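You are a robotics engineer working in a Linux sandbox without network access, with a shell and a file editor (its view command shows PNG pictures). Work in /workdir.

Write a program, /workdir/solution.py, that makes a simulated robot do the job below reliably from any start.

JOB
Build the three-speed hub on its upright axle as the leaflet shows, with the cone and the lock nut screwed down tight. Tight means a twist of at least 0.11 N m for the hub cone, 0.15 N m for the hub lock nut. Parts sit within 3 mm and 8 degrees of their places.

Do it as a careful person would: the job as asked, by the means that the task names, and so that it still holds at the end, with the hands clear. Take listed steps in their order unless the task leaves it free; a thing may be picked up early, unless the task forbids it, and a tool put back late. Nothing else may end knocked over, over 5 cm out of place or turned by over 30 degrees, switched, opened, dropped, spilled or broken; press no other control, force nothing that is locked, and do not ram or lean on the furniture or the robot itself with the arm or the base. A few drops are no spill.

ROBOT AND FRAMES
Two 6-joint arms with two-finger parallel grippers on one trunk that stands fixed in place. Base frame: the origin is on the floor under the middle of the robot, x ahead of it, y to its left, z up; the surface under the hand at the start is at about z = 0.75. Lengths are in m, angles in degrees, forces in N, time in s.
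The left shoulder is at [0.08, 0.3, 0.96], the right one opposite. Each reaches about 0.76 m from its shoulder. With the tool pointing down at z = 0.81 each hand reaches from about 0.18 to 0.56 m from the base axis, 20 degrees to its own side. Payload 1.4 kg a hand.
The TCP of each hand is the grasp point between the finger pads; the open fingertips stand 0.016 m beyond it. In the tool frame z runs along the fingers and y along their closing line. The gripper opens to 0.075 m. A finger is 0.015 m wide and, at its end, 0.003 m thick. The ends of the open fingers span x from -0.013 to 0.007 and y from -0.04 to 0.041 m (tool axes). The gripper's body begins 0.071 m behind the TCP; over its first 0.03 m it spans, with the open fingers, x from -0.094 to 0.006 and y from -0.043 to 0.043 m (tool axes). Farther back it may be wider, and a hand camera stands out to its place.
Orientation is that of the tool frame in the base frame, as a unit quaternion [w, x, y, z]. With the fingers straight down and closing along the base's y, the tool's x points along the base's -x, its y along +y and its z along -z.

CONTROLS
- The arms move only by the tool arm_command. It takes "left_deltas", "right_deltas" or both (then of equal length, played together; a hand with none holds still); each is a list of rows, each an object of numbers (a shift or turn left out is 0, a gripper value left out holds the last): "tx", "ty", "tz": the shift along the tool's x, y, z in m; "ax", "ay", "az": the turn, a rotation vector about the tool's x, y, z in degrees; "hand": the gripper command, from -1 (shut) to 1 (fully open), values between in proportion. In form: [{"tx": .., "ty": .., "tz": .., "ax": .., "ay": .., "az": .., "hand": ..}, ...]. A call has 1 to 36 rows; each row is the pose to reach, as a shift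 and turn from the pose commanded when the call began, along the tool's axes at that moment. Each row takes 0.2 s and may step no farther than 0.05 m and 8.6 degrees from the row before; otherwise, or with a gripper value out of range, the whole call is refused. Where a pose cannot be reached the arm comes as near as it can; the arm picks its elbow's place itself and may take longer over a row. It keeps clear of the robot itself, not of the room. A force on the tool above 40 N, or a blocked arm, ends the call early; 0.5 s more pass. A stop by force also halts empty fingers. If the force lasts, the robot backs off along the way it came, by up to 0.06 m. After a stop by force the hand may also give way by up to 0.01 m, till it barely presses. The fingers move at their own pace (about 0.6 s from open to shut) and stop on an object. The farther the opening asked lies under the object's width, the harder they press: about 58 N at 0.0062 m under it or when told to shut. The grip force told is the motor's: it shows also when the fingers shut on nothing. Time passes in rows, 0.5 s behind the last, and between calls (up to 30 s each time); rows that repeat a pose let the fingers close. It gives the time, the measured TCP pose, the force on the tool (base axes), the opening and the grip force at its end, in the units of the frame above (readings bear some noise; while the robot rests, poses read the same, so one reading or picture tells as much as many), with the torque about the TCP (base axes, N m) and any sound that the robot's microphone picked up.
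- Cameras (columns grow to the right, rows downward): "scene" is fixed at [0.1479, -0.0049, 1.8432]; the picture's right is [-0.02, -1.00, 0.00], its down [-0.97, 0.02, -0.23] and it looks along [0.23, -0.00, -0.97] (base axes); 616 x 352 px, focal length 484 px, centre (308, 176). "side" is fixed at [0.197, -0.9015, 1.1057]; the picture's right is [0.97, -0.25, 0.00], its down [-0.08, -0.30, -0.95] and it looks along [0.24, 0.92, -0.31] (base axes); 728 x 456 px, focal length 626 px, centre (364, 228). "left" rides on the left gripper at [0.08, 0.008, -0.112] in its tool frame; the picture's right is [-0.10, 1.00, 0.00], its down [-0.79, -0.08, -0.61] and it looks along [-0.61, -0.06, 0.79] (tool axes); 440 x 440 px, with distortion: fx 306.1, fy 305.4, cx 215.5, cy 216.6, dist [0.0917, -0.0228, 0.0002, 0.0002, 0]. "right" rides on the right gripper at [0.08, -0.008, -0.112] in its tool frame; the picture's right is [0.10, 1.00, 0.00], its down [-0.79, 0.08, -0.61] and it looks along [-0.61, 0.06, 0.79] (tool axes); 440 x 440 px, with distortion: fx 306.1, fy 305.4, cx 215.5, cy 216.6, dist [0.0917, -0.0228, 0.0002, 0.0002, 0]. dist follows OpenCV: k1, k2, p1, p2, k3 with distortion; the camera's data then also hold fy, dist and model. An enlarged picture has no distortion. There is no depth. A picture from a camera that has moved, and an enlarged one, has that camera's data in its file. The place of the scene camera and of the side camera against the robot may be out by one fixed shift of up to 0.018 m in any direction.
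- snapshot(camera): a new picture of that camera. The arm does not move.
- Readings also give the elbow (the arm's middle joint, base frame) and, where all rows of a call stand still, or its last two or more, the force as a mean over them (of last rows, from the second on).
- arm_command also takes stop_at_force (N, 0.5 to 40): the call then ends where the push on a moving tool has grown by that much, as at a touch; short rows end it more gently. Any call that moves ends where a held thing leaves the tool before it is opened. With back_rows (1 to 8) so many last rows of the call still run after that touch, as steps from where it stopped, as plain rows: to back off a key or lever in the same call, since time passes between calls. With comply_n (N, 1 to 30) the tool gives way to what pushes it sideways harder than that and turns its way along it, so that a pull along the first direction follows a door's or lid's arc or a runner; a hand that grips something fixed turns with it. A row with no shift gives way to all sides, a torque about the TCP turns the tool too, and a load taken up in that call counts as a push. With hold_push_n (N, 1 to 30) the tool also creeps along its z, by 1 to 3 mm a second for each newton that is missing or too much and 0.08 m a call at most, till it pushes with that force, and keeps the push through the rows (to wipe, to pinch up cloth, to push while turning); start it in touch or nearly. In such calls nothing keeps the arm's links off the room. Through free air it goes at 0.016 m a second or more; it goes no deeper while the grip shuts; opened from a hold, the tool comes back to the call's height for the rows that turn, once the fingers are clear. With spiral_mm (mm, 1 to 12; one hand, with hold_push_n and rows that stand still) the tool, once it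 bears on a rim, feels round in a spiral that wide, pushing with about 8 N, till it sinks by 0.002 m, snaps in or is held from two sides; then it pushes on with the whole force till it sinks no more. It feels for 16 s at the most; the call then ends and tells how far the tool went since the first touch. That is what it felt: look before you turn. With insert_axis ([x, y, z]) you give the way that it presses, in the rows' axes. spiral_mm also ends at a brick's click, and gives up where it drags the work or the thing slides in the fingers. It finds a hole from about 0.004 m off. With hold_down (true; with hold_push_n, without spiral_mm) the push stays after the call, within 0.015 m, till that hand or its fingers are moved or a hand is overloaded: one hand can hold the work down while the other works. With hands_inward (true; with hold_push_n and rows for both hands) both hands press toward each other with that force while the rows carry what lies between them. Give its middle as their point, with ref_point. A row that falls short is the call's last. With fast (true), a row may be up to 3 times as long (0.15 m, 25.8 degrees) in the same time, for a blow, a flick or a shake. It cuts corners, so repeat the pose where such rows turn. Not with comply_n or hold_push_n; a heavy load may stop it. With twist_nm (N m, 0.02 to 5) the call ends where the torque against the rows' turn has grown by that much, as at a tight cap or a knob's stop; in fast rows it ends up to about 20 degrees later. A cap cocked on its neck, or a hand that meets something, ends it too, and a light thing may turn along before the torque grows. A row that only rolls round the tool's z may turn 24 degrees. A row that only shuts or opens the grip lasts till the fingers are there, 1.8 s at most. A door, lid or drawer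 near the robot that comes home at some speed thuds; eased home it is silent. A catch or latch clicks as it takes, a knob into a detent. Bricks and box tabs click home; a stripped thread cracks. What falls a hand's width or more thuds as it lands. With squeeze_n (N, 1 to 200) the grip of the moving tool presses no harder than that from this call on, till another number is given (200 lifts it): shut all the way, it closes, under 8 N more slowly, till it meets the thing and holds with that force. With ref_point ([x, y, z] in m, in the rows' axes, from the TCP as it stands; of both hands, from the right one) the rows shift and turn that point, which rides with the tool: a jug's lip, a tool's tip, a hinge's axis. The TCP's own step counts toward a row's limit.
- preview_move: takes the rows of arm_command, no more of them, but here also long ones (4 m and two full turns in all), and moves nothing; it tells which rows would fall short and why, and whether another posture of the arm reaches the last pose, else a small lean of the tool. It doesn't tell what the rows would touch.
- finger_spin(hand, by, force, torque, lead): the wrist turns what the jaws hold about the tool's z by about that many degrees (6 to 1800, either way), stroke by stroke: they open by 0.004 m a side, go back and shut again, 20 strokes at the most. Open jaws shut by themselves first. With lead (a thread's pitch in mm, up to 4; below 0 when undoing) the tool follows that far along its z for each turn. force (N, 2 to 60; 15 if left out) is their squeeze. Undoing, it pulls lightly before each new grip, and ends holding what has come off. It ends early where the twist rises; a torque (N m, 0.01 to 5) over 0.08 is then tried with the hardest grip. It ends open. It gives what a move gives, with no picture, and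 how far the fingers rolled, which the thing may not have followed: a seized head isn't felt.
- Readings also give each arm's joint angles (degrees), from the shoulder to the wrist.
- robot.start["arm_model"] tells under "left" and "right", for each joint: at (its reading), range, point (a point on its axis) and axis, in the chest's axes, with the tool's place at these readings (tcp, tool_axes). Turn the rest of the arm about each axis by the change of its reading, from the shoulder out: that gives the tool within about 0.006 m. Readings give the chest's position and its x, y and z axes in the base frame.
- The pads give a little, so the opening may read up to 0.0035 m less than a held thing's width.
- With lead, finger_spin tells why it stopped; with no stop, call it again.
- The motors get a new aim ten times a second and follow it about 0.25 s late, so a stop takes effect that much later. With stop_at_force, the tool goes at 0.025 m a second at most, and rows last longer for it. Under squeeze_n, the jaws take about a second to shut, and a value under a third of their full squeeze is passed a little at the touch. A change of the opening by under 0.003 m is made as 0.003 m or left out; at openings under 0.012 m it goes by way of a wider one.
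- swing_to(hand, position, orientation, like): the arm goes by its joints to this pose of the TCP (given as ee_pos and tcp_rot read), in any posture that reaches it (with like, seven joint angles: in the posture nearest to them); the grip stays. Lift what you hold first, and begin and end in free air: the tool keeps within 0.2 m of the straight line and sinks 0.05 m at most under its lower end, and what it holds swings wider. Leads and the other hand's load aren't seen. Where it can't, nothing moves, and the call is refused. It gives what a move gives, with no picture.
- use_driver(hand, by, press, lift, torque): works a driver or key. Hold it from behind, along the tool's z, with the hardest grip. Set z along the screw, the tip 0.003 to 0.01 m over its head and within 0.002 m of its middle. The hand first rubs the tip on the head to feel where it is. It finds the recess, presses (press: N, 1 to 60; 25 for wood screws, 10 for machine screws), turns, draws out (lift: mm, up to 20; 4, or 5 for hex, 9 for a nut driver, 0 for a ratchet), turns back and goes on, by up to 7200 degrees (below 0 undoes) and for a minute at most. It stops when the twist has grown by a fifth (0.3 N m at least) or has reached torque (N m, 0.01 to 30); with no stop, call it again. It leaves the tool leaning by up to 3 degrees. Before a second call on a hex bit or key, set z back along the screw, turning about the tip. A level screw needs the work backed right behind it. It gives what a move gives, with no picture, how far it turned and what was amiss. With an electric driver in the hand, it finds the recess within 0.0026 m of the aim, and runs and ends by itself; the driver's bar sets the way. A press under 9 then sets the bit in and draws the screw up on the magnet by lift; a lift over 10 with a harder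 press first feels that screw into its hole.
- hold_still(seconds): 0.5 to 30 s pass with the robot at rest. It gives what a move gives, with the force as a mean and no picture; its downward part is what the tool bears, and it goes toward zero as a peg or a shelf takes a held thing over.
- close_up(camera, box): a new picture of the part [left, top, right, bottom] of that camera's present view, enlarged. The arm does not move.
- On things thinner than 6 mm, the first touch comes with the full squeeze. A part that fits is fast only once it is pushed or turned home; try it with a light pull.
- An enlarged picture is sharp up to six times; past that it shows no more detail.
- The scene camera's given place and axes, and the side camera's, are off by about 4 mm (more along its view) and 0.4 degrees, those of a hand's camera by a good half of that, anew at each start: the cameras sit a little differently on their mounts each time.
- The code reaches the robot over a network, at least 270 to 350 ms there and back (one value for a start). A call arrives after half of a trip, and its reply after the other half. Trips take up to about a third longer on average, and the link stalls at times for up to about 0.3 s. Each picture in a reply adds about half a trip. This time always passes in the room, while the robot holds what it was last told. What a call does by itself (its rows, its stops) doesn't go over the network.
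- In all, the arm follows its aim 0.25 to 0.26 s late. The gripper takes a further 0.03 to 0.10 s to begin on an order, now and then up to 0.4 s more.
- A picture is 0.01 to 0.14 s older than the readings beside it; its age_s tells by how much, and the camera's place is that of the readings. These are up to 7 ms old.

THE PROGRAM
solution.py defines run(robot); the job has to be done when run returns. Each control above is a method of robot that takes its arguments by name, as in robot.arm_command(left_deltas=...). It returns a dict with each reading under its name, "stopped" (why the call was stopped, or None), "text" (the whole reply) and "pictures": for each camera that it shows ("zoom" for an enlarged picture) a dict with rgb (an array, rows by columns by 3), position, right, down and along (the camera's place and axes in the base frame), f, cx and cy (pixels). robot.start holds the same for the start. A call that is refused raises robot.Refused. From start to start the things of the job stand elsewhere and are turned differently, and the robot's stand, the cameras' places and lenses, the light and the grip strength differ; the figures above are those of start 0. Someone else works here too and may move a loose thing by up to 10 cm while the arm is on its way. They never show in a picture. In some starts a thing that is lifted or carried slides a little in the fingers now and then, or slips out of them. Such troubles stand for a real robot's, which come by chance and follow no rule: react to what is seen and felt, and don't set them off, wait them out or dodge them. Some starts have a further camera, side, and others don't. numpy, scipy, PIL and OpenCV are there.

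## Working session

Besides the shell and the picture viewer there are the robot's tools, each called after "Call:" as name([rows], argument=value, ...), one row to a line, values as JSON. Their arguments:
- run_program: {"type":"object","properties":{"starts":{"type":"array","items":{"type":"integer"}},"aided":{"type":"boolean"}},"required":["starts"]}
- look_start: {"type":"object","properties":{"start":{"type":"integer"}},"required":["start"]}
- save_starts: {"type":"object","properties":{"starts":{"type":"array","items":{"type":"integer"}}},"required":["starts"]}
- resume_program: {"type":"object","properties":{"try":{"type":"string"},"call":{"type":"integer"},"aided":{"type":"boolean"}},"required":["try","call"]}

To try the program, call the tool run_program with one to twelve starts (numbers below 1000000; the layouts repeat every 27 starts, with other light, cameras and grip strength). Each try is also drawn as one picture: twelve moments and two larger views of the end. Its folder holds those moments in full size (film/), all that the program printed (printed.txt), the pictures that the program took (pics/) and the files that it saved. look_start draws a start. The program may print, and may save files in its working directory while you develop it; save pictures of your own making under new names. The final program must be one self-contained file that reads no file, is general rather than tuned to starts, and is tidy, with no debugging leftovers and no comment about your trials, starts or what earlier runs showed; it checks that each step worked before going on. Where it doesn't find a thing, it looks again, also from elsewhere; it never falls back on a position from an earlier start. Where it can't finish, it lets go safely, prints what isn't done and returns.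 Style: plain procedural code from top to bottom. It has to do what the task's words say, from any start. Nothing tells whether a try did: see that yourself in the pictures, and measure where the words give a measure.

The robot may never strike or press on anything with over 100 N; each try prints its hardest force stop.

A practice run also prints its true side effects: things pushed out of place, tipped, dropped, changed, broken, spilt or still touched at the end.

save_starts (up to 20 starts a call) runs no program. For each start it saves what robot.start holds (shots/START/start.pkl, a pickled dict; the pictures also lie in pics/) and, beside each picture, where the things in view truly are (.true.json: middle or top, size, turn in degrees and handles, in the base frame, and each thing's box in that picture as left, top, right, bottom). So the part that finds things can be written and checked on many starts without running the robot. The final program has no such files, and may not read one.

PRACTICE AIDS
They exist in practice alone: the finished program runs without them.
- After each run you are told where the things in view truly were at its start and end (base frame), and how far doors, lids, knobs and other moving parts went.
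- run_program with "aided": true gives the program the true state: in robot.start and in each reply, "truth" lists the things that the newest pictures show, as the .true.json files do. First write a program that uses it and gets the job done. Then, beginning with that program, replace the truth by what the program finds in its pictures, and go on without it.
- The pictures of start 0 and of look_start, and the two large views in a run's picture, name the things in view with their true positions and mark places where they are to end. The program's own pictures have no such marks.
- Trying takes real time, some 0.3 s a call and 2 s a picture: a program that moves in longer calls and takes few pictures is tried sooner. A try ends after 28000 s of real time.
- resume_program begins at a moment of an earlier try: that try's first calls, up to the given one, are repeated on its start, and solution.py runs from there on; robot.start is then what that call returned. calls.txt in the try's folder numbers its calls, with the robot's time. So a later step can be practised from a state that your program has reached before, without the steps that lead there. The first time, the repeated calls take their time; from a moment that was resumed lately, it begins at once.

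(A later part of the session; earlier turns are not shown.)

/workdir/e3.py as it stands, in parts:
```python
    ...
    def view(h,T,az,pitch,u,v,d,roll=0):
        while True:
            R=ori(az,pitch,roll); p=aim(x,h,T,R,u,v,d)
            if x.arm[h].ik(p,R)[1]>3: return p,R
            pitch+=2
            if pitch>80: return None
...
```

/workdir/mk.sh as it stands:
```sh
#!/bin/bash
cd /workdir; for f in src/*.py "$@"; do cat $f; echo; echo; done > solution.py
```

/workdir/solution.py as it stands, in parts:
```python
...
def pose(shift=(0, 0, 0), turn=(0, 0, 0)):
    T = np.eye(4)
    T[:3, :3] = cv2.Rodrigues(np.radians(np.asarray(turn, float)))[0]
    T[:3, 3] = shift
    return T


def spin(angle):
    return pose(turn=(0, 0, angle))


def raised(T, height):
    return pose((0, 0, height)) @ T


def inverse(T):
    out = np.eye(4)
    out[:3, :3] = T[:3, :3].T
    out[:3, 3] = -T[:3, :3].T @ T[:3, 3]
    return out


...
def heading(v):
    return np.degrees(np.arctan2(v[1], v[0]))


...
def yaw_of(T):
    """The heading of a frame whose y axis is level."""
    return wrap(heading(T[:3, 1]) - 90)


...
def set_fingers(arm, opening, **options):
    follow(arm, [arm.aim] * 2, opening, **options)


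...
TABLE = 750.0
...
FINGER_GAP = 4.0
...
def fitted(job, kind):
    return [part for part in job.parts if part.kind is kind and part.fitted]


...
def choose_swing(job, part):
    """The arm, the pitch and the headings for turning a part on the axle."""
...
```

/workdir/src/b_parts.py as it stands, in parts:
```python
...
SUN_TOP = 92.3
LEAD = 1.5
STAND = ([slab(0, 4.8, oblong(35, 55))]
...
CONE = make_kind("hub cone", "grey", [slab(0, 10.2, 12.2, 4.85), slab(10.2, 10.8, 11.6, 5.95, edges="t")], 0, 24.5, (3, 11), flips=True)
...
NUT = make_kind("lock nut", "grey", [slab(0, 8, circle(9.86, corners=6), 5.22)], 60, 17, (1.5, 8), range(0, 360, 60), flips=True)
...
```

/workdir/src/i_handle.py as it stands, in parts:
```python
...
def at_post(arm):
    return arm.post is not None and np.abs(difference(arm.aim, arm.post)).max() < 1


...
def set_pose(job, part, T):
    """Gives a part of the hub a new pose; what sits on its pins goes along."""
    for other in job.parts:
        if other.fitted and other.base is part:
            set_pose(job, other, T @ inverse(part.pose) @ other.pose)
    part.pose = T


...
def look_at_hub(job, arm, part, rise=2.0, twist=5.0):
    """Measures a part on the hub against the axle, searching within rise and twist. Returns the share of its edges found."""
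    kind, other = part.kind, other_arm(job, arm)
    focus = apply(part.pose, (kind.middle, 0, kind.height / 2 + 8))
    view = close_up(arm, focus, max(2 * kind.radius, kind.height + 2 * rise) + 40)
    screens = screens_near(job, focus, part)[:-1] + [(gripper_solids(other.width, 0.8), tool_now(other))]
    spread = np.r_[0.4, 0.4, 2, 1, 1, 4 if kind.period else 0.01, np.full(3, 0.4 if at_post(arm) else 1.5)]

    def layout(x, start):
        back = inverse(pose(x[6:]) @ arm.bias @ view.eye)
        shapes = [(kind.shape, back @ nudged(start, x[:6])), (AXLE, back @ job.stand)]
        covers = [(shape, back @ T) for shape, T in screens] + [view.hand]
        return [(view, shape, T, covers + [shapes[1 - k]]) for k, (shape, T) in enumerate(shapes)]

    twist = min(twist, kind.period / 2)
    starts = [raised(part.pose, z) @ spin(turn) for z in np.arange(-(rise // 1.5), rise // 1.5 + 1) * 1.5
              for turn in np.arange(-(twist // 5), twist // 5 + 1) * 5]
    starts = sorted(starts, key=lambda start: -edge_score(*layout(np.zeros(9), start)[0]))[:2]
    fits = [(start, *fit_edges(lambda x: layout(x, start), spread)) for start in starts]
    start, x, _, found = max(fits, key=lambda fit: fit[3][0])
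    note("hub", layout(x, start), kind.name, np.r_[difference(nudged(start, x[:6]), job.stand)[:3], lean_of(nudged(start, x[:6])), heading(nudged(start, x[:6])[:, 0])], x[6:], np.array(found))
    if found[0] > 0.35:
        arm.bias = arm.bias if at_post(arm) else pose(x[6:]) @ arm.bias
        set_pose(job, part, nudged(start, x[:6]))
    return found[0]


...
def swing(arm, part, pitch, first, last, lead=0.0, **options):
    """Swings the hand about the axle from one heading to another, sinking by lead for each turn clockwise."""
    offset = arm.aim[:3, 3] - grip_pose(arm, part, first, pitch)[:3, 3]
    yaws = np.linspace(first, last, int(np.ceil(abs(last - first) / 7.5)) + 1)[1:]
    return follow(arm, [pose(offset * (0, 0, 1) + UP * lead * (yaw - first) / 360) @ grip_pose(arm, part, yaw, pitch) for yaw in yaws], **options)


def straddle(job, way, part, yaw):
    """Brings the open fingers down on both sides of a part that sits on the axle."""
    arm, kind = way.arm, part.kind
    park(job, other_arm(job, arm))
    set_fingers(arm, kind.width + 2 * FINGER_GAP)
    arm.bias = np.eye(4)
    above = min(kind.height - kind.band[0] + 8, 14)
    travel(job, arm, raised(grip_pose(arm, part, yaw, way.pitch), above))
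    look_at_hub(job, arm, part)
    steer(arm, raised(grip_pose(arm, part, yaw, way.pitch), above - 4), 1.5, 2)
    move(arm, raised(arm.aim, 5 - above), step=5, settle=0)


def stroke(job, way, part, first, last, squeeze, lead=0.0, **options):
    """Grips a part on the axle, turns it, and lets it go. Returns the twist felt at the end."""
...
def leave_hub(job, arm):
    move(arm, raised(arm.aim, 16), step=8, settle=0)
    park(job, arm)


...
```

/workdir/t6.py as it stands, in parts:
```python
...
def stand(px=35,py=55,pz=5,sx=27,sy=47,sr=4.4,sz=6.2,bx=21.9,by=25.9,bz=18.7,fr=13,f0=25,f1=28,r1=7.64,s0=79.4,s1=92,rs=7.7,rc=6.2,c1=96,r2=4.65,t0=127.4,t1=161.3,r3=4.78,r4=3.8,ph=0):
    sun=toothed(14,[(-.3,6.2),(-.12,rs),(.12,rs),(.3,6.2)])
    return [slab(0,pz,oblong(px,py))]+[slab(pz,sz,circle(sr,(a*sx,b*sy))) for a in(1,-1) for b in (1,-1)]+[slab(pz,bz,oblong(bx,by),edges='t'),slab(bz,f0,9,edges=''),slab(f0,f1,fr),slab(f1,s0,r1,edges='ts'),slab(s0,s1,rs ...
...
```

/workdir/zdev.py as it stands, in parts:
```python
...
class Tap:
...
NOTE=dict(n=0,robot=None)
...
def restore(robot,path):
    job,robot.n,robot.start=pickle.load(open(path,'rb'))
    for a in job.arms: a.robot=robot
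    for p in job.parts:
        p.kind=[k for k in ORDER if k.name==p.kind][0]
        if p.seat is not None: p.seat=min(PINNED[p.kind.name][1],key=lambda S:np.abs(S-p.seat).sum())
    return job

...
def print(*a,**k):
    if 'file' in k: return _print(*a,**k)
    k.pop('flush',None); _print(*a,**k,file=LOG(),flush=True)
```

```bash
cd /workdir; cat src/k_main.py zdev.py x5.py x1.py; cat dev.py mont.py
```

```text
# ---------------------------------------------------------------- the job

def fit_part(job, part):
    """Takes a part from the table to its seat."""
    kind, berths = part.kind, {}
    way = choose_way(job, part, part.pose, berths)
    if way is None:
        relay = choose_relay(job, part, berths)
        if relay is None:
            raise Trouble(f"no hand can take the {kind.name}")
        note("RELAY", kind.name, relay.arm.side, relay.pitch, relay.grip, relay.at[:2, 3])
        take(job, relay.arm, part, relay.grip, relay.pitch)
        put_down(job, relay.arm, relay.at)
        return
    arm, watcher = way.arm, other_arm(job, way.arm)
    note("WAY", kind.name, arm.side, way.pitch, way.grip, way.yaw, way.cost)
    part.base, part.seat, yaw = free_pins(job, kind)[0], None, way.yaw
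    if part.base is not None:
        watch(job, watcher)
        look_at_hub(job, watcher, part.base, 0, 10)
        turn = base_turn(job, kind, yaw, way.grip)[0]
        if abs(turn) > 6:
            turn_on_axle(job, part.base, turn)
        turn, part.seat = base_turn(job, kind, yaw, way.grip)
        yaw -= turn
    take(job, arm, part, way.grip, way.pitch)
    watch(job, watcher)
    travel(job, arm, over_seat(job, kind, yaw, way.grip, GATES[kind.name][0][0] + 12) @ inverse(arm.grip))
    look_in_hand(job, arm)
    bring_home(job, arm)
    let_go(arm)
    part.fitted = True
    if kind not in (CONE, NUT):
        part.pose = raised(part.pose, TABLE + SEATS[kind.name] - part.pose[2, 3])
    watch(job, arm)
    look_at_hub(job, watcher, part, 9, 25)
    look_at_hub(job, arm, part, 3, 5)
    if kind in (CONE, NUT):
        screw_down(job, part, 0.3)

# ======== development harness
import pickle, time, os, traceback
np.set_printoptions(precision=2, suppress=True, linewidth=200)
class Tap:
    def __init__(s, robot):
        s.r = robot; s.start = robot.start; s.Refused = robot.Refused; s.n = 0; s.t = robot.start.get('t', 0); s.wall = 0; s.log = []
    def __getattr__(s, name):
        f = getattr(s.r, name)
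        def call(**k):
            t = time.time(); s.n += 1
            r = f(**k); s.wall += time.time() - t; s.t = r.get('t', s.t)
            if 'truth' in r and r['truth']: s.truth = r['truth']
            extra = [l for l in r['text'].split('\n') if any(w in l for w in ('sound', 'reach', 'heard', 'click', 'thud', 'crack', 'left the'))]
            if (r['stopped'] or extra) and name != 'preview_move': print('   [call %d %s] stopped=%s %s' % (s.n, name, r['stopped'], extra))
            return r
        return call
def new_job(robot):
    job = SimpleNamespace(arms=[make_arm(robot, s) for s in ('right', 'left')], parts=[], fixed_points=np.zeros((0, 3)), walls=list(TRUNK), stand=None, sightings=[])
    return job
def slim(view): return dict(rgb=view.rgb, f=view.f, centre=view.centre, stated=view.stated, eye=view.eye, tool=view.tool, side=view.arm.side, width=view.arm.width, mount=view.arm.mount)
NAMES={'large hub ball cage':LARGE_CAGE,'sprocket driver':DRIVER,'brass ball ring':BALL_RING,'red clutch spring':SPRING,'sliding clutch':CLUTCH,'planet carrier':CARRIER,'planet gear':PLANET,'toothed gear ring':GEAR_RING,'pawl plate':PLATE,'blue pawl':PAWL,'hub shell':SHELL,'small hub ball cage':SMALL_CAGE,'hub cone':CONE,'green axle spacer':SPACER,'hub lock nut':NUT}
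def fat(d):
    S=d['stated']; v=make_view(dict(rgb=d['rgb'],f=d['f'],cx=d['centre'][0]+.5,cy=d['centre'][1]+.5,right=S[:3,0],down=S[:3,1],along=S[:3,2],position=S[:3,3]/1000))
    v.eye=d['eye']; v.tool=d['tool']; v.hand=(gripper_solids(d['width'],0.8),inverse(d['mount'])); v.side=d['side']; v.arm=SimpleNamespace(width=d['width'],mount=d['mount'],side=d['side']); return v
NOTE=dict(n=0,robot=None)
def overlay(view,items,s=1,cols=((255,0,255),(0,255,255),(255,255,0),(0,255,0))):
    im=(255*(view.rgb/255.)**0.8).astype(np.uint8)
    for k,(shape,T,scr) in enumerate(items):
        p,d=visible_edges(view,shape,T,scr)
        for u in to_pixels(view,apply(T,p)).round().astype(int): im[u[1],u[0]]=cols[k%4]
    return im
def note(tag,*a):
    r=NOTE['robot']; n=r.n if r else 0
    if tag in('look','hand','anchor'):
        arm,view,kind,seen,found,d=a
        cv2.imwrite(f'n{n:04d}_{tag}.jpg',overlay(view,[(kind.shape,inverse(view.eye)@seen,[view.hand])])[...,::-1]); a=(arm.side,kind.name,round(found,2),d)
    if tag=='hub':
        cv2.imwrite(f'n{n:04d}_{tag}.jpg',overlay(a[0][0][0],[q[1:] for q in a[0]])[...,::-1]); a=a[1:]
    if tag=='measure':
        E,x,f=a; h=len(E)//2
        cv2.imwrite(f'n{n:04d}_{tag}.jpg',np.hstack([overlay(e[0][0],[q[1:] for q in e]) for e in (E[:h],E[h:])])[...,::-1]); a=(x.round(1),f)
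    import re
    t=' '.join(str(round(v,2) if isinstance(v,float) else v) for v in a); t=re.sub(r' +',' ',t).replace('[ ','[').replace(' ]',']')
    print(n,round(r.t) if r else 0,tag,t,file=LOG(),flush=True)
def checkpoint(job,name):
    r=job.arms[0].robot; kinds=[p.kind for p in job.parts]
    for a in job.arms: a.robot=None; a.reply={k:v for k,v in a.reply.items() if k!='pictures'}
    for p in job.parts: p.kind=p.kind.name
    pickle.dump((job,r.n,{k:v for k,v in r.start.items()}),open(f'cp_{name}.pkl','wb'))
    for a in job.arms: a.robot=r
    for p,k in zip(job.parts,kinds): p.kind=k
    print('CHECKPOINT',name,'call',r.n,'t',r.t,flush=True)
def restore(robot,path):
    job,robot.n,robot.start=pickle.load(open(path,'rb'))
    for a in job.arms: a.robot=robot
    for p in job.parts:
        p.kind=[k for k in ORDER if k.name==p.kind][0]
        if p.seat is not None: p.seat=min(PINNED[p.kind.name][1],key=lambda S:np.abs(S-p.seat).sum())
    return job

_LOG=[]
def LOG():
    if not _LOG: _LOG.append(open('log.txt','w'))
    return _LOG[0]
_print=print
def print(*a,**k):
    if 'file' in k: return _print(*a,**k)
    k.pop('flush',None); _print(*a,**k,file=LOG(),flush=True)
def truth_parts(job):
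    T=pickle.load(open('/workdir/tmp/truth0.pkl','rb')); off=job.stand[:2,3]-(395.7,-54.5)
    for t in T:
        k=NAMES[t['name']]; P=pose((*np.multiply(t['centre'][:2],1000)+off,750),(0,0,t['yaw']+{PAWL.name:97,NUT.name:-20,DRIVER.name:-12.4,PLANET.name:8.7}.get(k.name,0)))@pose((-k.middle,0,0))
        P=pose({NUT.name:(-1,-4.7,0),CONE.name:(-7,-.5,0)}.get(k.name,(0,0,0)))@P
        job.parts.append(SimpleNamespace(kind=k,pose=P,fitted=False,base=None,seat=None,last_seen=P))
    job.walls+=[convex(box((0,1200),(job.stand[1,3]+480,1200),(0,2000))),convex(np.r_[box((578,),(-130,200),(750,)),box((713,),(-130,200),(1015,)),box((900,),(-130,200),(750,))])]
def go(job,first,last):
    for n,k in list(enumerate(ORDER))[first:last]:
        for attempt in range(3):
            part=[p for p in job.parts if p.kind is k and not p.fitted][0]
            try: fit_part(job,part)
            except Trouble as t:
                print('TROUBLE',t)
                if part.pose is not None: raise
                arm=min(job.arms,key=lambda a:np.linalg.norm(a.aim[:3,3]-part.last_seen[:3,3]))
                set_fingers(arm,WIDEST); move(arm,raised(arm.aim,25)); part.pose=pose((*part.last_seen[:2,3],TABLE),(0,0,heading(part.last_seen[:,0])))
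                if not look_at_part(job,arm,part,20): raise
            if part.fitted: break
        checkpoint(job,str(n+1))
RESUME=('020_start0',12,18)
def run(robot):
    cv2.setNumThreads(1)
    robot=Tap(robot); NOTE['robot']=robot; t0=time.time()
    try:
        if RESUME: job=restore(robot,'/workdir/runs/%s/cp_%d.pkl'%RESUME[:2]); go(job,*RESUME[1:])
        else:
            job=new_job(robot); calibrate(job); truth_parts(job)
            for a in job.arms: a.post=find_post(job,a)
            checkpoint(job,'0'); go(job,0,6)
    except Exception: print(traceback.format_exc()[-700:])
    print('calls',robot.n,'wall',round(time.time()-t0),'in calls',round(robot.wall),'cpu',round(time.process_time()))
SURVEY=[(200,30,1000,0),(170,0,980,0),(215,-28,1000,0),(260,-60,1000,0),(340,-45,1020,12),(340,-12,1020,12),(330,15,1020,12),(450,5,980,25),(450,-27,980,25)]
def gripper_mask(view):
    mask=np.zeros(view.rgb.shape[:2],np.uint8)
    for solid in gripper_solids(view.arm.width,2.5)[:-1]:
        cv2.fillConvexPoly(mask,cv2.convexHull(to_pixels(view,apply(view.hand[1],solid.corners)).clip(-3000,3000).astype(np.int32)),1)
    return mask>0
def run(robot):
    cv2.setNumThreads(1)
    robot=Tap(robot); job=new_job(robot); out=dict(survey=[],spots=[]); t0=time.time()
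    try:
        calibrate(job)
        r=fit_flaws(job)*(0.7,0.7,0.7,.15,.15,.15)
        print('t',robot.t,'n',len(r),'rms',r.std(0),'stand',job.stand[:2,3],round(heading(job.stand[:,0]),2))
        for a in job.arms: print(a.side,a.flaws,difference(a.mount,a.finger_mount),a.finger_mount[:3,3])
        out['stand']=job.stand; out['grey']={a.side:a.grey for a in job.arms}; out['sight']=[(a.side,q,s) for a,q,s in job.sightings]
        seen=[]
        for arm in job.arms:
            set_fingers(arm,0)
            for r,az,z,p in SURVEY:
                az*=arm.outward
                travel(job,arm,tool_pose(arm.points[0]*(1,1,0)+r*toward(az)+(0,0,z),az,p))
                v=snapshot(arm); out['survey'].append(slim(v))
                t=tints(v)[...,:2]-arm.grey; g=gripper_mask(v)
                d=np.linalg.norm((t-(0.2,0.32))*(1.5,1),axis=2); wood=np.median(t[(d<0.15)&~g],0)
                odd=(np.linalg.norm((t-wood)*(1.5,1),axis=2)>0.17)&~g
                odd=cv2.morphologyEx(cv2.morphologyEx(odd.astype(np.uint8),cv2.MORPH_OPEN,np.ones((2,2))),cv2.MORPH_CLOSE,np.ones((5,5)))
                n,lab,st,c=cv2.connectedComponentsWithStats(odd); gg=cv2.dilate(g.astype(np.uint8),np.ones((5,5)))>0; gg[:4]=gg[:,:4]=gg[:,-4:]=True
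                for k in range(1,n):
                    if not 15<st[k,4]<9000 or gg[lab==k].any(): continue
                    P=on_level(v,st[k,:2]+st[k,2:4]/2,TABLE+8); dist=np.linalg.norm(P-v.eye[:3,3])
                    if not(170<P[0]<780 and abs(P[1])<570) or dist>520 or sum(np.linalg.norm(P-s)<20 for s in seen)>=2: continue
                    if np.linalg.norm(P[:2]-job.stand[:2,3])<30: continue
                    seen.append(P); z=close_up(arm,P,st[k,2:4].max()*dist/306*1.4+15,v.eye); out['spots'].append((len(out['survey'])-1,P,slim(z)))
            park(job,arm)
    except Exception: traceback.print_exc()
    pickle.dump(out,open('out.pkl','wb')); print('calls',robot.n,'wall',round(time.time()-t0),'in calls',round(robot.wall),'cpu',round(time.process_time()),len(out['spots']))
import glob,pickle,sys,json,time
for f in sorted(glob.glob('/workdir/src/*.py')): exec(compile(open(f).read(),f,'exec'))
from mont import mont
np.set_printoptions(precision=2,suppress=True,linewidth=200)
def overlay(view,items,s=2,cols=((255,0,255),(0,255,255),(255,255,0),(0,255,0))):
    im=cv2.resize(view.rgb,None,fx=s,fy=s,interpolation=cv2.INTER_CUBIC)
    for k,(shape,T,scr) in enumerate(items):
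        p,d=visible_edges(view,shape,T,scr)
        for u in (to_pixels(view,apply(T,p))+0.5)*s-0.5:
            im[int(round(u[1])),int(round(u[0]))]=cols[k%4]
            if s>=2: im[int(round(u[1]))+1,int(round(u[0]))]=cols[k%4]
    return im
def loadlog(n): return pickle.load(open(glob.glob(f'/workdir/runs/{n:03d}_*/log.pkl')[0],'rb'))
def zooms(D,tag): return [(e,make_view(e['r']['pictures']['zoom'])) for e in D['log'] if e['name']=='close_up' and e['tag']==tag]
def locate0(view,shape,W,cam=None,reach=40,spread=(8,8,8,3,3,3),screens=()):
    cam=view.stated if cam is None else cam
    T=inverse(cam)@W
    p,d=visible_edges(view,shape,T)
    sh,sc=best_shift(view,*trace(view,T,p,d),reach)
    T=pose(turn=np.degrees([-sh[1]/view.f,sh[0]/view.f,0]))@T
    x,C,f=fit_edges(lambda x:[(view,shape,nudged(T,x),screens)],spread,widths=(8,5,3,1.5,1))
    return nudged(T,x),f[0],C
def refine_dims(build,dims,free,views,poses,widths=(5,3,2,1.5,1,1),prior=1.0,ang=3):
    dims=dict(dims); poses=list(poses); n=len(free)
    for width in widths:
      for it in range(3):
        shape=build(**dims); pert=[build(**{**dims,k:dims[k]+1e-5}) for k in free]
        N=n+6*len(views); H=np.diag(np.r_[[prior**-2]*n,[.01,.01,.01,ang**-2,ang**-2,.1]*len(views)]); g=np.zeros(N); fs=[]
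        for i,(v,T) in enumerate(zip(views,poses)):
            eye=inverse(T)[:3,3]; sp=2.137*T[2,3]/v.f
            p,d=edge_points(shape,eye,sp); px=to_pixels(v,apply(T,p))
            keep=((px>3)&(px<np.array(v.rgb.shape[1::-1])-4)).all(1)&~hidden(shape,p,eye)
            px,nm=trace(v,T,p[keep],d[keep]); off,w=edge_offsets(v,px,nm,width); fs.append(w.mean())
            S=np.zeros((N,keep.sum()))
            for j,s in enumerate(pert):
                pp=edge_points(s,eye,sp)[0]
                if len(pp)==len(p): S[j]=((to_pixels(v,apply(T,pp[keep]))-px)*nm).sum(1)*1e5
            S[np.abs(S)>1e3]=0
            for j in range(6): S[n+6*i+j]=((to_pixels(v,apply(nudged(T,np.eye(6)[j]*1e-3),p[keep]))-px)*nm).sum(1)*1e3
            w=w*0.5/width**2; H+=(S*w)@S.T; g+=(S*w)@off
        x=np.linalg.solve(H,g)
        for j,k in enumerate(free): dims[k]+=x[j]
        poses=[nudged(T,x[n+6*i:n+6*i+6]) for i,T in enumerate(poses)]
    sd=np.sqrt(np.diag(np.linalg.inv(H)))
    print(' '.join('%s=%.2f(%.2f)'%(k,dims[k],sd[j]) for j,k in enumerate(free)),'found',np.array(fs))
    return dims,poses
PAL=[(220,0,0),(0,150,0),(0,0,220),(200,0,200),(0,170,170),(200,130,0),(0,0,0)]
def plot(series,xl,yl,s=12,grid=5,r=0):
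    im=np.full((int((yl[1]-yl[0])*s),int((xl[1]-xl[0])*s),3),255,np.uint8)
    f=lambda x,y:(int((x-xl[0])*s),int((yl[1]-y)*s))
    for x in np.arange(np.ceil(xl[0]/grid)*grid,xl[1],grid): cv2.line(im,f(x,yl[0]),f(x,yl[1]),(215,)*3); cv2.putText(im,'%g'%x,(f(x,0)[0],12),0,.4,(0,0,0))
    for y in np.arange(np.ceil(yl[0]/grid)*grid,yl[1],grid): cv2.line(im,f(xl[0],y),f(xl[1],y),(215,)*3); cv2.putText(im,'%g'%y,(0,f(0,y)[1]),0,.4,(0,0,0))
    for k,P in enumerate(series):
        for p in P: cv2.circle(im,f(*p),r,PAL[k%7],-1)
    return im
def truths(n):
    out=[]
    for f in glob.glob(f'/workdir/shots/{n}/pics/*.true.json'):
        for t in json.load(open(f))['things']:
            if not any(t['name']==o['name'] and np.allclose(t['centre'],o['centre'],atol=.003) for o in out): out.append(t)
    return out
import sys
from PIL import Image, ImageDraw
def mont(files,out,cols=2,scale=1.0,label=True):
    ims=[Image.open(f).convert('RGB') if isinstance(f,str) else Image.fromarray(f) for f in files]
    w=max(i.width for i in ims);h=max(i.height for i in ims)
    w=int(w*scale);h=int(h*scale)
    rows=(len(ims)+cols-1)//cols
    M=Image.new('RGB',(w*cols,h*rows))
    for k,i in enumerate(ims):
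        i=i.resize((int(i.width*scale),int(i.height*scale)),Image.LANCZOS)
        if label and isinstance(files[k],str):
            ImageDraw.Draw(i).text((3,3),files[k].split('/')[-1][:-4],fill=(255,0,255))
        M.paste(i,((k%cols)*w,(k//cols)*h))
    M.save(out)
if __name__=='__main__':
    mont(sys.argv[4:],sys.argv[1],int(sys.argv[2]),float(sys.argv[3]))
```

```bash
cd /workdir; grep -nE "stroke|grip |hub hub cone|hub lock|swing|lower" runs/021_start0/log.txt | sed -n 1,200p | cut -c1-210 | awk -F: '$1>0' | grep -vE "^[0-9]+:(6|7|8[0-6])[0-9]* " | head -80; ls runs/021_start0 | grep -v jpg | head -30
```

```text
123:915 1228 lower 155.9 [1.9 -1.2 163.1 1.3] [0.5 -0.4 159.9 1.6] [0.3 0.5 158. 1.] [0.3 0.1 155.9 0.9]
124:920 1234 lower 128 [-0.2 0.2 148.4 0.8] [-0. 0.1 141.2 0.8] [0.6 -1.6 134.1 0.5] [-0. -0.7 133.7 7.7] [-0. -0.8 133.7 9.1]
126:927 1242 hub hub cone [-1. 1.2 134.56 0.18 -22.96] [-0.43 -0.41 -0.14] [0.57 0.73]
127:928 1242 hub hub cone [0.22 0.14 133.53 0.11 -22.96] [-0.2 -0.15 -0.09] [0.64 0.65]
128:928 1242 swing right 25 -38.24 111.76
129:932 1254 hub hub cone [-0.22 0.32 133.65 0.33 -22.96] [-0.54 -0.4 -0.55] [0.59 0.68]
132:938 1262 grip 24.2 14.5 [-0.04, 0.05, -0.03]
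133:939 1267 stroke -149.64 [0.13, -0.05, 0.07] [-1.9, -5.0, -1.8] 24.2 [-0.08 -1.82 0.98 0.43 -0.04 0.26] None
134:942 1273 hub hub cone [-0.34 0.44 133.05 0.8 -172.6] [-0.39 0.68 0.7] [0.56 0.6]
136:943 1276 grip 24.2 15.3 [0.04, -0.01, -0.06]
137:944 1281 stroke -149.86 [0.11, 0.0, 0.09] [-3.5, -5.2, -2.5] 24.2 [-0.44 -1.37 0.62 0.48 0.03 0.11] None
138:947 1287 hub hub cone [-0.41 0.57 132.59 1.02 37.54] [-0.15 0.24 -0.12] [0.58 0.59]
140:950 1292 grip 24.2 12.9 [0.01, -0.11, 0.0]
141:951 1296 stroke -149.8 [0.15, 0.01, 0.08] [-4.2, -6.0, -3.3] 23.9 [-1.13 -1.04 0.64 0.53 0.13 -0.01] None
142:954 1303 hub hub cone [-0.39 0.67 132.21 0.85 -112.26] [-0.18 0.65 -0.11] [0.57 0.59]
144:955 1305 grip 23.6 14.7 [-0.01, 0.0, 0.01]
145:956 1310 stroke -149.85 [0.09, -0.16, 0.08] [-7.9, -7.1, -2.4] 23.2 [-0.34 -1.39 0.77 0.41 0.17 0.08] None
146:959 1316 hub hub cone [-0.35 0.76 131.83 0.38 97.89] [-0.22 0.56 -0.2] [0.6 0.56]
148:961 1320 grip 23.2 13.4 [-0.05, 0.03, -0.02]
149:962 1325 stroke -149.15 [0.14, 0.02, 0.08] [3.1, 2.3, 1.4] 23.2 [-1.42 0.51 0.9 0.86 0.31 0.55] None
150:965 1331 hub hub cone [-0.35 0.88 131.33 0.29 -51.26] [-0.02 -0.33 -0.26] [0.58 0.59]
152:966 1334 grip 23.6 14.2 [-0.07, 0.03, -0.01]
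153:967 1338 stroke -149.63 [0.19, -0.02, 0.13] [-9.3, -8.7, -2.8] 23.2 [-1.84 -0.84 0.06 0.87 0.54 0.29] None
154:970 1345 hub hub cone [-0.39 0.92 130.93 0.3 159.11] [-0.05 0.41 -0.17] [0.59 0.57]
156:972 1349 grip 23.6 13.7 [-0.03, -0.01, 0.0]
157:973 1354 stroke -149.72 [0.09, -0.03, 0.13] [-8.5, -9.4, -2.7] 23.2 [-1.74 0.13 -0.13 1.01 0.46 0.06] None
158:976 1360 hub hub cone [-0.43 0.99 130.58 0.37 9.39] [-0.19 0.21 -0.] [0.61 0.62]
160:977 1363 grip 23.6 14.4 [-0.11, 0.0, -0.01]
161:978 1368 stroke -149.19 [-0.04, 0.04, 0.1] [-1.7, -3.7, -1.2] 23.2 [-3.09 1.35 -0.34 0.98 0.41 0.7] None
162:981 1374 hub hub cone [-0.63 1.15 130.02 0.69 -139.8] [0.15 -0.06 0.11] [0.59 0.62]
164:983 1378 grip 23.6 13.8 [-0.01, 0.01, 0.03]
165:984 1382 stroke -149.45 [0.13, -0.05, 0.01] [-7.8, -6.5, -1.6] 23.2 [-2.25 0.03 0.48 1. 0.26 0.36] None
166:987 1389 hub hub cone [-0.63 1.27 129.57 0.52 70.75] [0.02 -0.17 -0.22] [0.59 0.61]
168:989 1392 grip 23.6 13.5 [0.05, -0.01, 0.01]
169:990 1398 stroke -149.11 [0.08, 0.01, 0.18] [-2.3, -3.7, -0.6] 23.9 [-0.92 -0.77 0.99 0.76 0.11 0.68] None
170:993 1405 hub hub cone [-0.84 1.52 128.98 0.84 -78.36] [0.1 -0.14 0.63] [0.58 0.57]
172:995 1409 grip 24.2 14.4 [0.11, -0.15, -0.01]
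173:996 1416 stroke -149.45 [0.08, -0.16, 0.12] [-8.6, -9.0, -1.7] 23.9 [0.61 -2.42 0.01 0.31 -0.01 0.35] None
174:999 1422 hub hub cone [-0.94 1.66 128.95 0.98 132.19] [-0.2 0.27 -0.29] [0.59 0.59]
176:1001 1426 grip 24.2 15.5 [0.07, -0.12, 0.04]
177:1002 1432 stroke -149.53 [0.12, -0.04, 0.06] [0.5, 0.4, 1.1] 23.9 [-0.7 -0.67 0.2 0.62 0.04 0.66] None
178:1005 1439 hub hub cone [-1.02 1.79 128.84 0.93 -17.34] [-0.04 -0.2 -0.01] [0.6 0.59]
180:1007 1442 grip 24.2 11.0 [0.0, 0.0, -0.01]
181:1008 1449 stroke -149.71 [0.13, -0.04, 0.13] [-7.3, -8.8, -3.3] 23.9 [-0.84 -0.91 -0.22 0.39 0.2 0.22] None
182:1011 1456 hub hub cone [-1.11 1.92 128.77 0.86 -167.05] [0.13 0.01 -0.08] [0.59 0.6]
184:1012 1458 grip 24.2 14.7 [-0.01, -0.14, -0.04]
185:1013 1466 stroke -149.53 [-0.08, 0.14, 0.15] [6.1, 6.4, 1.4] 23.9 [-0.32 -1.21 1.21 0.41 0.31 0.31] None
186:1016 1472 hub hub cone [-1.12 2.06 128.75 0.82 43.42] [-0.21 0.46 0.01] [0.58 0.58]
188:1017 1474 grip 24.2 15.2 [-0.01, 0.05, -0.03]
189:1018 1482 stroke -149.55 [0.18, 0.0, 0.13] [-7.2, -8.4, -3.4] 23.9 [-0.72 -1.23 0.13 0.47 0.06 0.25] None
190:1021 1488 hub hub cone [-1.19 2.22 128.67 0.93 -106.13] [0.12 -0.08 -0.09] [0.59 0.57]
192:1023 1491 grip 24.2 14.2 [-0.1, -0.03, -0.02]
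193:1024 1499 stroke -149.4 [0.01, -0.06, 0.1] [-3.8, -4.5, -2.4] 23.9 [-0.33 -1.65 0.08 0.42 0.07 0.47] None
194:1027 1505 hub hub cone [-1.35 2.38 128.54 0.9 104.46] [-0.27 0.23 -0.12] [0.6 0.58]
196:1029 1509 grip 24.2 14.7 [-0.01, -0.05, 0.0]
197:1030 1516 stroke -149.42 [0.11, 0.12, 0.14] [5.2, 5.1, 0.1] 23.9 [-0.94 -0.17 0.69 0.57 0.17 0.52] None
198:1033 1523 hub hub cone [-1.37 2.51 128.46 0.83 -44.97] [0.05 0.09 -0.29] [0.58 0.61]
200:1035 1526 grip 24.2 14.3 [0.07, -0.1, 0.02]
201:1036 1533 stroke -149.6 [0.11, -0.05, 0.13] [-7.4, -7.2, -4.3] 23.9 [0.14 -1.54 0.48 0.34 0.1 0.34] None
202:1039 1540 hub hub cone [-1.39 2.59 128.55 0.81 165.43] [-0.21 0.51 -0.08] [0.58 0.59]
204:1041 1543 grip 24.2 15.7 [-0.16, 0.02, -0.07]
205:1042 1550 stroke -149.47 [0.02, 0.06, 0.03] [5.5, 5.1, 2.6] 23.9 [0.54 -1.69 0.78 0.29 0. 0.46] None
206:1045 1557 hub hub cone [-1.48 2.77 128.37 0.75 15.97] [-0.14 -0.06 0.03] [0.59 0.61]
208:1047 1560 grip 24.2 13.6 [-0.03, -0.03, 0.03]
209:1048 1567 stroke -149.12 [0.13, -0.05, 0.08] [0.8, -1.0, 1.0] 23.9 [-0.61 -0.56 0.12 0.32 -0.12 0.6] None
210:1051 1574 hub hub cone [-1.55 2.93 128.35 0.76 -133.16] [-0.09 0.24 -0.16] [0.59 0.6]
212:1052 1576 grip 24.2 14.7 [0.01, -0.03, -0.02]
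213:1053 1583 stroke -149.56 [0.14, 0.0, 0.08] [-4.1, -5.6, -1.9] 23.9 [-0.73 -1.17 -0.22 0.34 0.1 0.34] None
235:1091 1635 lower 155.9 [-1.3 -1.1 161.2 1.9] [-0.8 -0.8 160.7 -1.1] [0.2 0.2 159.9 1.4] [0.3 0.3 156.5 1.9]
236:1093 1637 lower 141.51 [0. -0.1 147.1 2.2] [-0.1 -0.7 140.6 1.6]
254:1119 1673 lower 155.9 [0.1 0. 161.3 1.] [1.3 -0.8 158. 1.7] [-0. 0. 155.4 1.9]
255:1121 1675 lower 147 [0.1 0.1 153.8 6.7] [0.3 -0.2 153.5 9.4]
257:1128 1684 hub lock nut [0.9 -0.66 153.51 0.63 -52.67] [-0.42 -0.51 -0.18] [0.85 0.55]
258:1129 1684 hub lock nut [0.28 -0.02 154.14 0.33 -53.43] [0.01 -0.17 -0.34] [0.78 0.46]
259:1129 1684 swing right 25 -38.26 111.74
260:1133 1695 hub lock nut [0.2 0.11 153.95 0.31 -53.58] [0.75 -0.17 -0.29] [0.85 0.66]
263:1139 1703 grip 16.4 15.8 [0.02, -0.01, 0.0]
264:1140 1706 stroke -60.21 [0.03, -0.04, 0.09] [-1.7, -3.3, 0.5] 16.4 [0.06 -0.84 0.15 0.5 -0.19 0.32] None
265:1143 1710 hub lock nut [0.16 0.27 153.74 0.3 -113.11] [-1.05 1.67 0.18] [0.89 0.62]
267:1144 1713 grip 16.4 14.9 [-0.04, -0.1, 0.0]
calls.txt
cp_13.pkl
cp_14.pkl
cp_15.pkl
cp_16.pkl
cp_17.pkl
cp_18.pkl
film
film.png
log.txt
pics
printed.txt
solution.py
```

```bash
cd /workdir; python3 - <<'E'
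import re
s=open('src/i_handle.py').read()
s=s.replace('''    spread = np.r_[0.4, 0.4, 2, 1, 1, 4 if kind.period else 0.01, np.full(3, 0.4 if at_post(arm) else 1.5)]

    def layout(x, start):
        back = inverse(pose(x[6:]) @ arm.bias @ view.eye)''','''    spread = np.r_[0.4, 0.4, 2, 1, 1, 4 if kind.period else 0.01, np.full(3, 0.4 if at_post(arm) else 1.5)]
    bias = arm.bias if at_post(arm) else np.eye(4)
    seat = job.stand if part.base is None else part.base.pose @ part.seat
    upright = pose((*seat[:2, 3], part.pose[2, 3]), (0, 0, heading(part.pose[:, 0])))

    def layout(x, start):
        back = inverse(pose(x[6:]) @ bias @ view.eye)''')
s=s.replace("starts = [raised(part.pose, z) @ spin(turn)","starts = [raised(upright, z) @ spin(turn)")
s=s.replace("arm.bias = arm.bias if at_post(arm) else pose(x[6:]) @ arm.bias","arm.bias = bias if at_post(arm) else pose(x[6:])")
s=s.replace('''    set_fingers(arm, kind.width + 2 * FINGER_GAP)
    set_pose(job, part, raised(part.pose, lead * turned / 360) @ spin(turned))
    return twist''','''    stop = arm.reply["stopped"]
    set_fingers(arm, kind.width + 2 * FINGER_GAP)
    set_pose(job, part, raised(part.pose, lead * turned / 360) @ spin(turned))
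    return stop''')
open('src/i_handle.py','w').write(s)
s=open('src/b_parts.py').read()
s=s.replace("LEAD = 1.5","LEAD = 1.0")
open('src/b_parts.py','w').write(s)
E
cat > x6.py <<'E'
def test(job,part,plan):
    way,kind=choose_swing(job,part),part.kind; at=None; plan=list(plan)
    part.pose=pose((*job.stand[:2,3],TABLE+(129 if kind is CONE else 150.5)),(0,0,heading(part.pose[:,0])))
    for _ in range(22):
        if not plan: break
        squeeze,torque,limit=plan[0]
        if at is None:
            straddle(job,way,part,way.high-15); at=way.high-15
        look_at_hub(job,way.arm,part,1.5,30)
        first=way.high-((way.high-heading(part.pose[:,0]))%60 if kind is NUT else 0)
        last=first-min(limit,120 if first-way.low>=120 else first-way.low)
        swing(way.arm,part,way.pitch,at,first)
        print('TRY',kind.name,squeeze,torque,first,last)
        stop=stroke(job,way,part,first,last,squeeze,LEAD,**(dict(twist_nm=torque) if torque else {}))
        at=yaw_of(way.arm.aim)
        if stop or kind is CONE or limit<100: plan.pop(0)
    leave_hub(job,way.arm)
def run(robot):
    cv2.setNumThreads(1)
    robot=Tap(robot); NOTE['robot']=robot; t0=time.time()
    try:
        job=restore(robot,'/workdir/runs/021_start0/cp_18.pkl')
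        cone,nut=fitted(job,CONE)[0],fitted(job,NUT)[0]
        test(job,cone,[(16,0.15,60),(16,0.2,60),(35,0.2,60),(35,0.3,60),(35,0.3,60)])
        test(job,nut,[(25,0.2,120),(25,0.2,60),(35,0.3,60),(35,0.3,60),(50,0.5,60),(58,0.8,60),(58,1.2,60)])
        test(job,cone,[(58,0.5,60),(58,0.8,60),(58,0,40)])
    except Exception: print(traceback.format_exc()[-700:])
    print('calls',robot.n,'wall',round(time.time()-t0),'in calls',round(robot.wall),'cpu',round(process_time()) if 0 else 0)
E
./mk.sh zdev.py x6.py; python3 -c "import ast;ast.parse(open('solution.py').read())"
```

```text
(no output)
```

Call:
resume_program(try="021_start0", call=1257)

```text
start 0: the program ran to its end; ended at 2213 s after 152 calls; force stops 0; side effects: none; picture: runs/022_start0/film.png
truly, at the start (base frame, m): large hub ball cage middle [0.436, -0.236, 0.753], turned 66.0 degrees; sprocket driver middle [0.301, 0.285, 0.762], turned -131.0 degrees; brass ball ring middle [0.556, 0.297, 0.756], turned 57.0 degrees; red clutch spring middle [0.268, 0.03, 0.754], turned 122.0 degrees; sliding clutch middle [0.412, 0.287, 0.754], turned 44.0 degrees; planet carrier middle [0.233, -0.069, 0.764], turned 62.0 degrees; toothed gear ring middle [0.235, -0.295, 0.771], turned -39.0 degrees; pawl plate middle [0.338, -0.043, 0.759], turned -170.0 degrees; hub shell middle [0.467, -0.361, 0.792], turned -130.0 degrees; small hub ball cage middle [0.38, -0.239, 0.753], turned 103.0 degrees; green axle spacer middle [0.386, -0.397, 0.754], turned 79.0 degrees; planet gear middle [0.323, 0.028, 0.756], turned 55.0 degrees; planet gear middle [0.461, -0.018, 0.756], turned 50.0 degrees; planet gear middle [0.501, 0.117, 0.756], turned 83.0 degrees; blue pawl middle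 [0.289, -0.393, 0.755], turned 96.0 degrees; blue pawl middle [0.289, -0.09, 0.755], turned 168.0 degrees
truly, at the end (base frame, m): sprocket driver middle [0.395, -0.055, 0.793], turned 157.0 degrees; brass ball ring middle [0.395, -0.055, 0.795], turned 41.0 degrees; toothed gear ring middle [0.395, -0.055, 0.822], turned -129.0 degrees; pawl plate middle [0.395, -0.054, 0.851], turned -34.0 degrees; hub shell middle [0.395, -0.055, 0.835], turned -113.0 degrees; small hub ball cage middle [0.395, -0.055, 0.876], turned 95.0 degrees; green axle spacer middle [0.395, -0.055, 0.895], turned 97.0 degrees; blue pawl middle [0.41, -0.059, 0.855], turned -27.0 degrees; blue pawl middle [0.379, -0.05, 0.855], turned 145.0 degrees; hub cone middle [0.395, -0.055, 0.886], turned -119.0 degrees; hub lock nut middle [0.395, -0.055, 0.903], turned 48.0 degrees
```

```bash
cd /workdir; grep -vE "steer" runs/022_start0/log.txt | cut -c1-230
```

```text
1260 1934 hub hub cone [-0.18 0.12 130.05 0.88 77.28] [0.07 -0.62 0.08] [0.53 0.56]
1263 1937 hub hub cone [-0.09 0.03 130.66 1.87 77.27] [-0.12 0.19 -0.25] [0.54 0.6]
TRY hub cone 16 0.15 112.21610978541176 52.21610978541176
1266 1942 grip 24.2 15.7 [0.07, -0.05, 0.02]
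1267 1945 stroke -58.64 [-0.1, 0.09, 0.27] [6.9, 5.0, 1.5] 23.9 [-0.98 -2.31 -0.68 0.16 0.53 1.26] None
1269 1947 hub hub cone [-0.01 0.01 130.46 1.4 18.63] [0.86 0.94 -0.32] [0.55 0.56]
TRY hub cone 16 0.2 112.21610978541176 52.21610978541176
1272 1953 grip 24.2 12.0 [0.0, 0.0, 0.03]
   [call 1273 arm_command] stopped=stopped in row 8 (right hand): the torque grew by the amount asked; the commanded pose is now the measured one []
1273 1957 stroke -56.66 [0.07, -0.15, 0.06] [-4.4, -3.2, -3.8] 23.2 [0. 0. 0. 0. 0. 0.] stopped in row 8 (right hand): the torque grew by the amount asked; the commanded pose is now the measured one
1275 1958 hub hub cone [-0.02 0.09 130.31 1.16 -38.02] [0.89 0.76 -0.1] [0.54 0.55]
TRY hub cone 35 0.2 112.21610978541176 52.21610978541176
1277 1963 grip 23.9 31.7 [0.02, -0.05, -0.01]
   [call 1278 arm_command] stopped=stopped in row 3 (right hand): the torque grew by the amount asked; the commanded pose is now the measured one []
1278 1964 stroke -16.08 [0.06, -0.15, -0.11] [-2.9, -1.7, -1.1] 22.9 [0. 0. 0. 0. 0. 0.] stopped in row 3 (right hand): the torque grew by the amount asked; the commanded pose is now the measured one
1280 1966 hub hub cone [-0.18 0.13 130.04 1.12 -54.1] [-0.25 -0.02 -0.08] [0.56 0.56]
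TRY hub cone 35 0.3 112.21610978541176 52.21610978541176
1284 1972 grip 23.9 32.1 [-0.01, -0.03, -0.05]
   [call 1285 arm_command] stopped=stopped in row 4 (right hand): the torque grew by the amount asked; the commanded pose is now the measured one []
1285 1974 stroke -16.88 [-0.03, 0.02, -0.04] [-2.5, -1.2, -1.8] 22.9 [0. 0. 0. 0. 0. 0.] stopped in row 4 (right hand): the torque grew by the amount asked; the commanded pose is now the measured one
1287 1975 hub hub cone [-0.16 0.1 130.05 1.19 -70.98] [-0.54 0.46 0.28] [0.55 0.59]
TRY hub cone 35 0.3 112.21610978541176 52.21610978541176
1290 1980 grip 23.9 32.7 [-0.05, -0.03, -0.03]
   [call 1291 arm_command] stopped=stopped in row 3 (right hand): the torque grew by the amount asked; the commanded pose is now the measured one []
1291 1982 stroke -16.83 [0.0, 0.03, -0.09] [-2.9, -1.8, 0.1] 22.9 [0. 0. 0. 0. 0. 0.] stopped in row 3 (right hand): the torque grew by the amount asked; the commanded pose is now the measured one
1298 1996 hub lock nut [-0.1 0.29 150.61 0.39 137.87] [-0.03 -0.68 -0.44] [0.86 0.61]
1301 1999 hub lock nut [-0.11 0.22 150.58 0.19 137.81] [-0.12 -0.88 0.12] [0.87 0.57]
TRY lock nut 25 0.2 77.81469038243549 -37.971350650232594
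1306 2007 grip 16.4 20.7 [0.01, 0.03, 0.05]
1307 2011 stroke -115.84 [0.18, -0.04, 0.11] [-4.6, -7.6, 0.7] 16.4 [0.5 -1.9 -2.08 -0.23 -0.08 0.07] None
1309 2013 hub lock nut [0.09 -0.11 150.34 0.16 21.73] [1.06 -0.8 -0.24] [0.87 0.59]
TRY lock nut 25 0.2 81.73396208981204 -37.971350650232594
1313 2022 grip 16.4 21.9 [-0.06, -0.01, -0.04]
1314 2026 stroke -119.49 [0.18, 0.06, 0.1] [2.3, 1.6, 1.5] 16.1 [1.89 -1.69 1.11 -0.09 -0.36 0.14] None
1316 2028 hub lock nut [0.12 -0.16 149.92 0.39 -97.67] [1.27 -0.81 -0.17] [0.82 0.65]
TRY lock nut 25 0.2 82.33367898351774 -37.66632101648226
1318 2035 grip 16.4 22.2 [-0.09, -0.08, -0.03]
1319 2040 stroke -119.4 [0.11, 0.17, 0.12] [3.3, 1.5, 0.6] 16.4 [2.38 -1.44 0.94 -0.06 -0.35 0.33] None
1321 2041 hub lock nut [0.11 -0.14 149.62 0.3 142.89] [1.13 -0.62 -0.2] [0.86 0.63]
TRY lock nut 25 0.2 82.89121656341231 -37.108783436587686
1323 2048 grip 16.4 22.0 [-0.02, -0.01, 0.0]
1324 2053 stroke -119.79 [0.0, -0.02, 0.05] [-3.8, -4.5, -2.3] 16.4 [1.65 -1.42 0.49 0.03 -0.23 0.15] None
1326 2054 hub lock nut [0.14 -0.09 149.38 0.17 23.28] [1.23 -0.89 -0.34] [0.81 0.69]
TRY lock nut 25 0.2 83.28450521390616 -36.71549478609384
1329 2062 grip 16.4 22.3 [-0.06, 0.01, 0.0]
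1330 2067 stroke -120.15 [0.14, -0.07, 0.06] [-4.3, -6.2, -0.3] 16.4 [1.63 -1.71 0.72 0.06 -0.33 0.04] None
1332 2068 hub lock nut [0.14 -0.07 149.05 0.33 -95.91] [1.36 -0.81 -0.3] [0.8 0.69]
TRY lock nut 25 0.2 84.09461368374137 -35.90538631625863
1334 2075 grip 16.1 22.5 [-0.01, -0.09, -0.04]
1335 2080 stroke -120.02 [0.07, 0.06, 0.09] [2.9, 1.1, 0.3] 16.1 [2.78 -1.91 0.43 -0.09 -0.37 -0.07] None
1337 2081 hub lock nut [0.15 -0.05 148.74 0.29 144.68] [1.33 -0.73 -0.05] [0.8 0.66]
TRY lock nut 25 0.2 84.677187455785 -35.322812544215
1339 2088 grip 16.4 21.8 [-0.03, -0.01, -0.02]
1340 2093 stroke -119.94 [0.01, 0.2, 0.04] [6.6, 5.5, 2.6] 16.4 [1.93 -1.47 1.36 0.01 -0.34 0.11] None
1342 2095 hub lock nut [0.14 -0.06 148.44 0.15 25.09] [1.28 -0.64 -0.18] [0.8 0.65]
TRY lock nut 25 0.2 85.09064742516891 -34.90935257483109
1344 2102 grip 16.1 21.7 [-0.05, -0.08, -0.03]
   [call 1345 arm_command] stopped=stopped in row 10 (right hand): the torque grew by the amount asked; the commanded pose is now the measured one []
1345 2108 stroke -67.85 [0.07, -0.04, -0.09] [1.4, 1.9, 1.5] 16.1 [0. 0. 0. 0. 0. 0.] stopped in row 10 (right hand): the torque grew by the amount asked; the commanded pose is now the measured one
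1347 2109 hub lock nut [0.25 0.03 148.11 0.4 -43.26] [0.76 0.07 0.32] [0.8 0.69]
TRY lock nut 25 0.2 76.73973412588019 16.73973412588019
1349 2114 grip 16.1 21.6 [-0.04, -0.07, -0.03]
   [call 1350 arm_command] stopped=stopped in row 3 (right hand): the torque grew by the amount asked; the commanded pose is now the measured one []
1350 2115 stroke -5.95 [0.01, -0.12, -0.14] [-4.0, -2.0, -1.9] 16.1 [0. 0. 0. 0. 0. 0.] stopped in row 3 (right hand): the torque grew by the amount asked; the commanded pose is now the measured one
1352 2117 hub lock nut [0.06 0.23 148.18 0.08 -49.54] [-0.09 0.64 0.13] [0.86 0.67]
TRY lock nut 35 0.3 70.46360849566382 10.46360849566382
1357 2123 grip 16.1 31.4 [-0.08, -0.08, -0.01]
   [call 1358 arm_command] stopped=stopped in row 4 (right hand): the torque grew by the amount asked; the commanded pose is now the measured one []
1358 2125 stroke -19.26 [0.03, 0.02, -0.1] [-1.8, -2.6, -2.6] 16.1 [0. 0. 0. 0. 0. 0.] stopped in row 4 (right hand): the torque grew by the amount asked; the commanded pose is now the measured one
1360 2127 hub lock nut [0.12 0.14 148.14 0.04 -68.62] [0.57 0.73 0.01] [0.88 0.69]
TRY lock nut 35 0.3 111.3755500990472 51.3755500990472
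1363 2133 grip 16.1 32.9 [-0.02, 0.02, -0.04]
   [call 1364 arm_command] stopped=stopped in row 3 (right hand): the torque grew by the amount asked; the commanded pose is now the measured one []
1364 2134 stroke -6.55 [0.08, -0.11, -0.11] [-3.5, -2.0, -2.6] 16.1 [0. 0. 0. 0. 0. 0.] stopped in row 3 (right hand): the torque grew by the amount asked; the commanded pose is now the measured one
1366 2136 hub lock nut [-0.03 0.24 148.16 0.35 -75.51] [-0.5 -0.25 -0.05] [0.89 0.62]
TRY lock nut 50 0.5 104.49020494159156 44.49020494159156
1368 2140 grip 16.1 44.5 [-0.06, 0.1, 0.02]
   [call 1369 arm_command] stopped=stopped in row 5 (right hand): the torque grew by the amount asked; the commanded pose is now the measured one []
1369 2142 stroke -30.16 [0.04, 0.03, 0.01] [-1.4, -1.1, -1.3] 16.1 [0. 0. 0. 0. 0. 0.] stopped in row 5 (right hand): the torque grew by the amount asked; the commanded pose is now the measured one
1371 2144 hub lock nut [0.04 0.22 148.04 0.13 -105.28] [0.22 0.37 0.1] [0.86 0.71]
TRY lock nut 58 0.8 74.724610523149 14.724610523148996
1373 2147 grip 15.8 58.3 [0.02, -0.03, -0.03]
1374 2152 stroke -55.82 [0.11, -0.03, 0.66] [-0.2, -4.0, -0.3] 16.4 [-0.3 -0.04 -0.01 -1.08 -0.37 3.93] None
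1376 2154 hub lock nut [0.23 0.08 147.81 0.37 -158.42] [0.42 0.56 0.16] [0.86 0.69]
TRY lock nut 58 1.2 81.57697752543389 21.57697752543389
1379 2160 grip 15.8 58.5 [0.04, -0.16, -0.02]
1380 2163 stroke -60.03 [0.08, -0.05, 0.09] [3.1, 0.8, 1.7] 16.1 [4.62 2.28 1.47 0.32 -1. 0.24] None
1387 2178 hub hub cone [-0.01 0.12 129.85 0.62 -87.81] [-0.31 0.14 -0.54] [0.52 0.67]
1390 2181 hub hub cone [-0.28 0.2 129.38 0.85 -87.82] [0.39 -0.82 0.42] [0.51 0.62]
TRY hub cone 58 0.5 111.78996865022718 51.78996865022718
1392 2184 grip 23.6 58.0 [0.03, -0.14, -0.02]
   [call 1393 arm_command] stopped=stopped in row 4 (right hand): the torque grew by the amount asked; the commanded pose is now the measured one []
1393 2186 stroke -16.58 [0.12, -0.08, 0.0] [-2.0, -1.2, -1.3] 22.9 [0. 0. 0. 0. 0. 0.] stopped in row 4 (right hand): the torque grew by the amount asked; the commanded pose is now the measured one
1395 2188 hub hub cone [-0.17 0.18 129.51 0.94 -104.39] [-0.15 -0.1 0.31] [0.54 0.64]
TRY hub cone 58 0.8 111.78996865022718 51.78996865022718
1398 2193 grip 23.6 58.0 [-0.06, -0.01, -0.06]
1399 2196 stroke -56.62 [-0.05, 0.03, 0.7] [-2.7, -3.1, -1.2] 22.9 [3.68 3.44 0.85 0.33 -0.7 3.11] None
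1401 2198 hub hub cone [-0.05 0.05 129.99 1.12 -161.01] [0.78 1.48 -0.41] [0.52 0.65]
TRY hub cone 58 0 111.78996865022718 71.78996865022718
1404 2203 grip 23.6 57.8 [0.06, -0.18, -0.08]
1405 2205 stroke -37.46 [0.07, -0.01, 0.47] [-2.5, -2.9, -0.4] 23.6 [0.46 3.62 1.06 0.48 -0.29 2.37] None
calls 1409 wall 256 in calls 240 cpu 0
```

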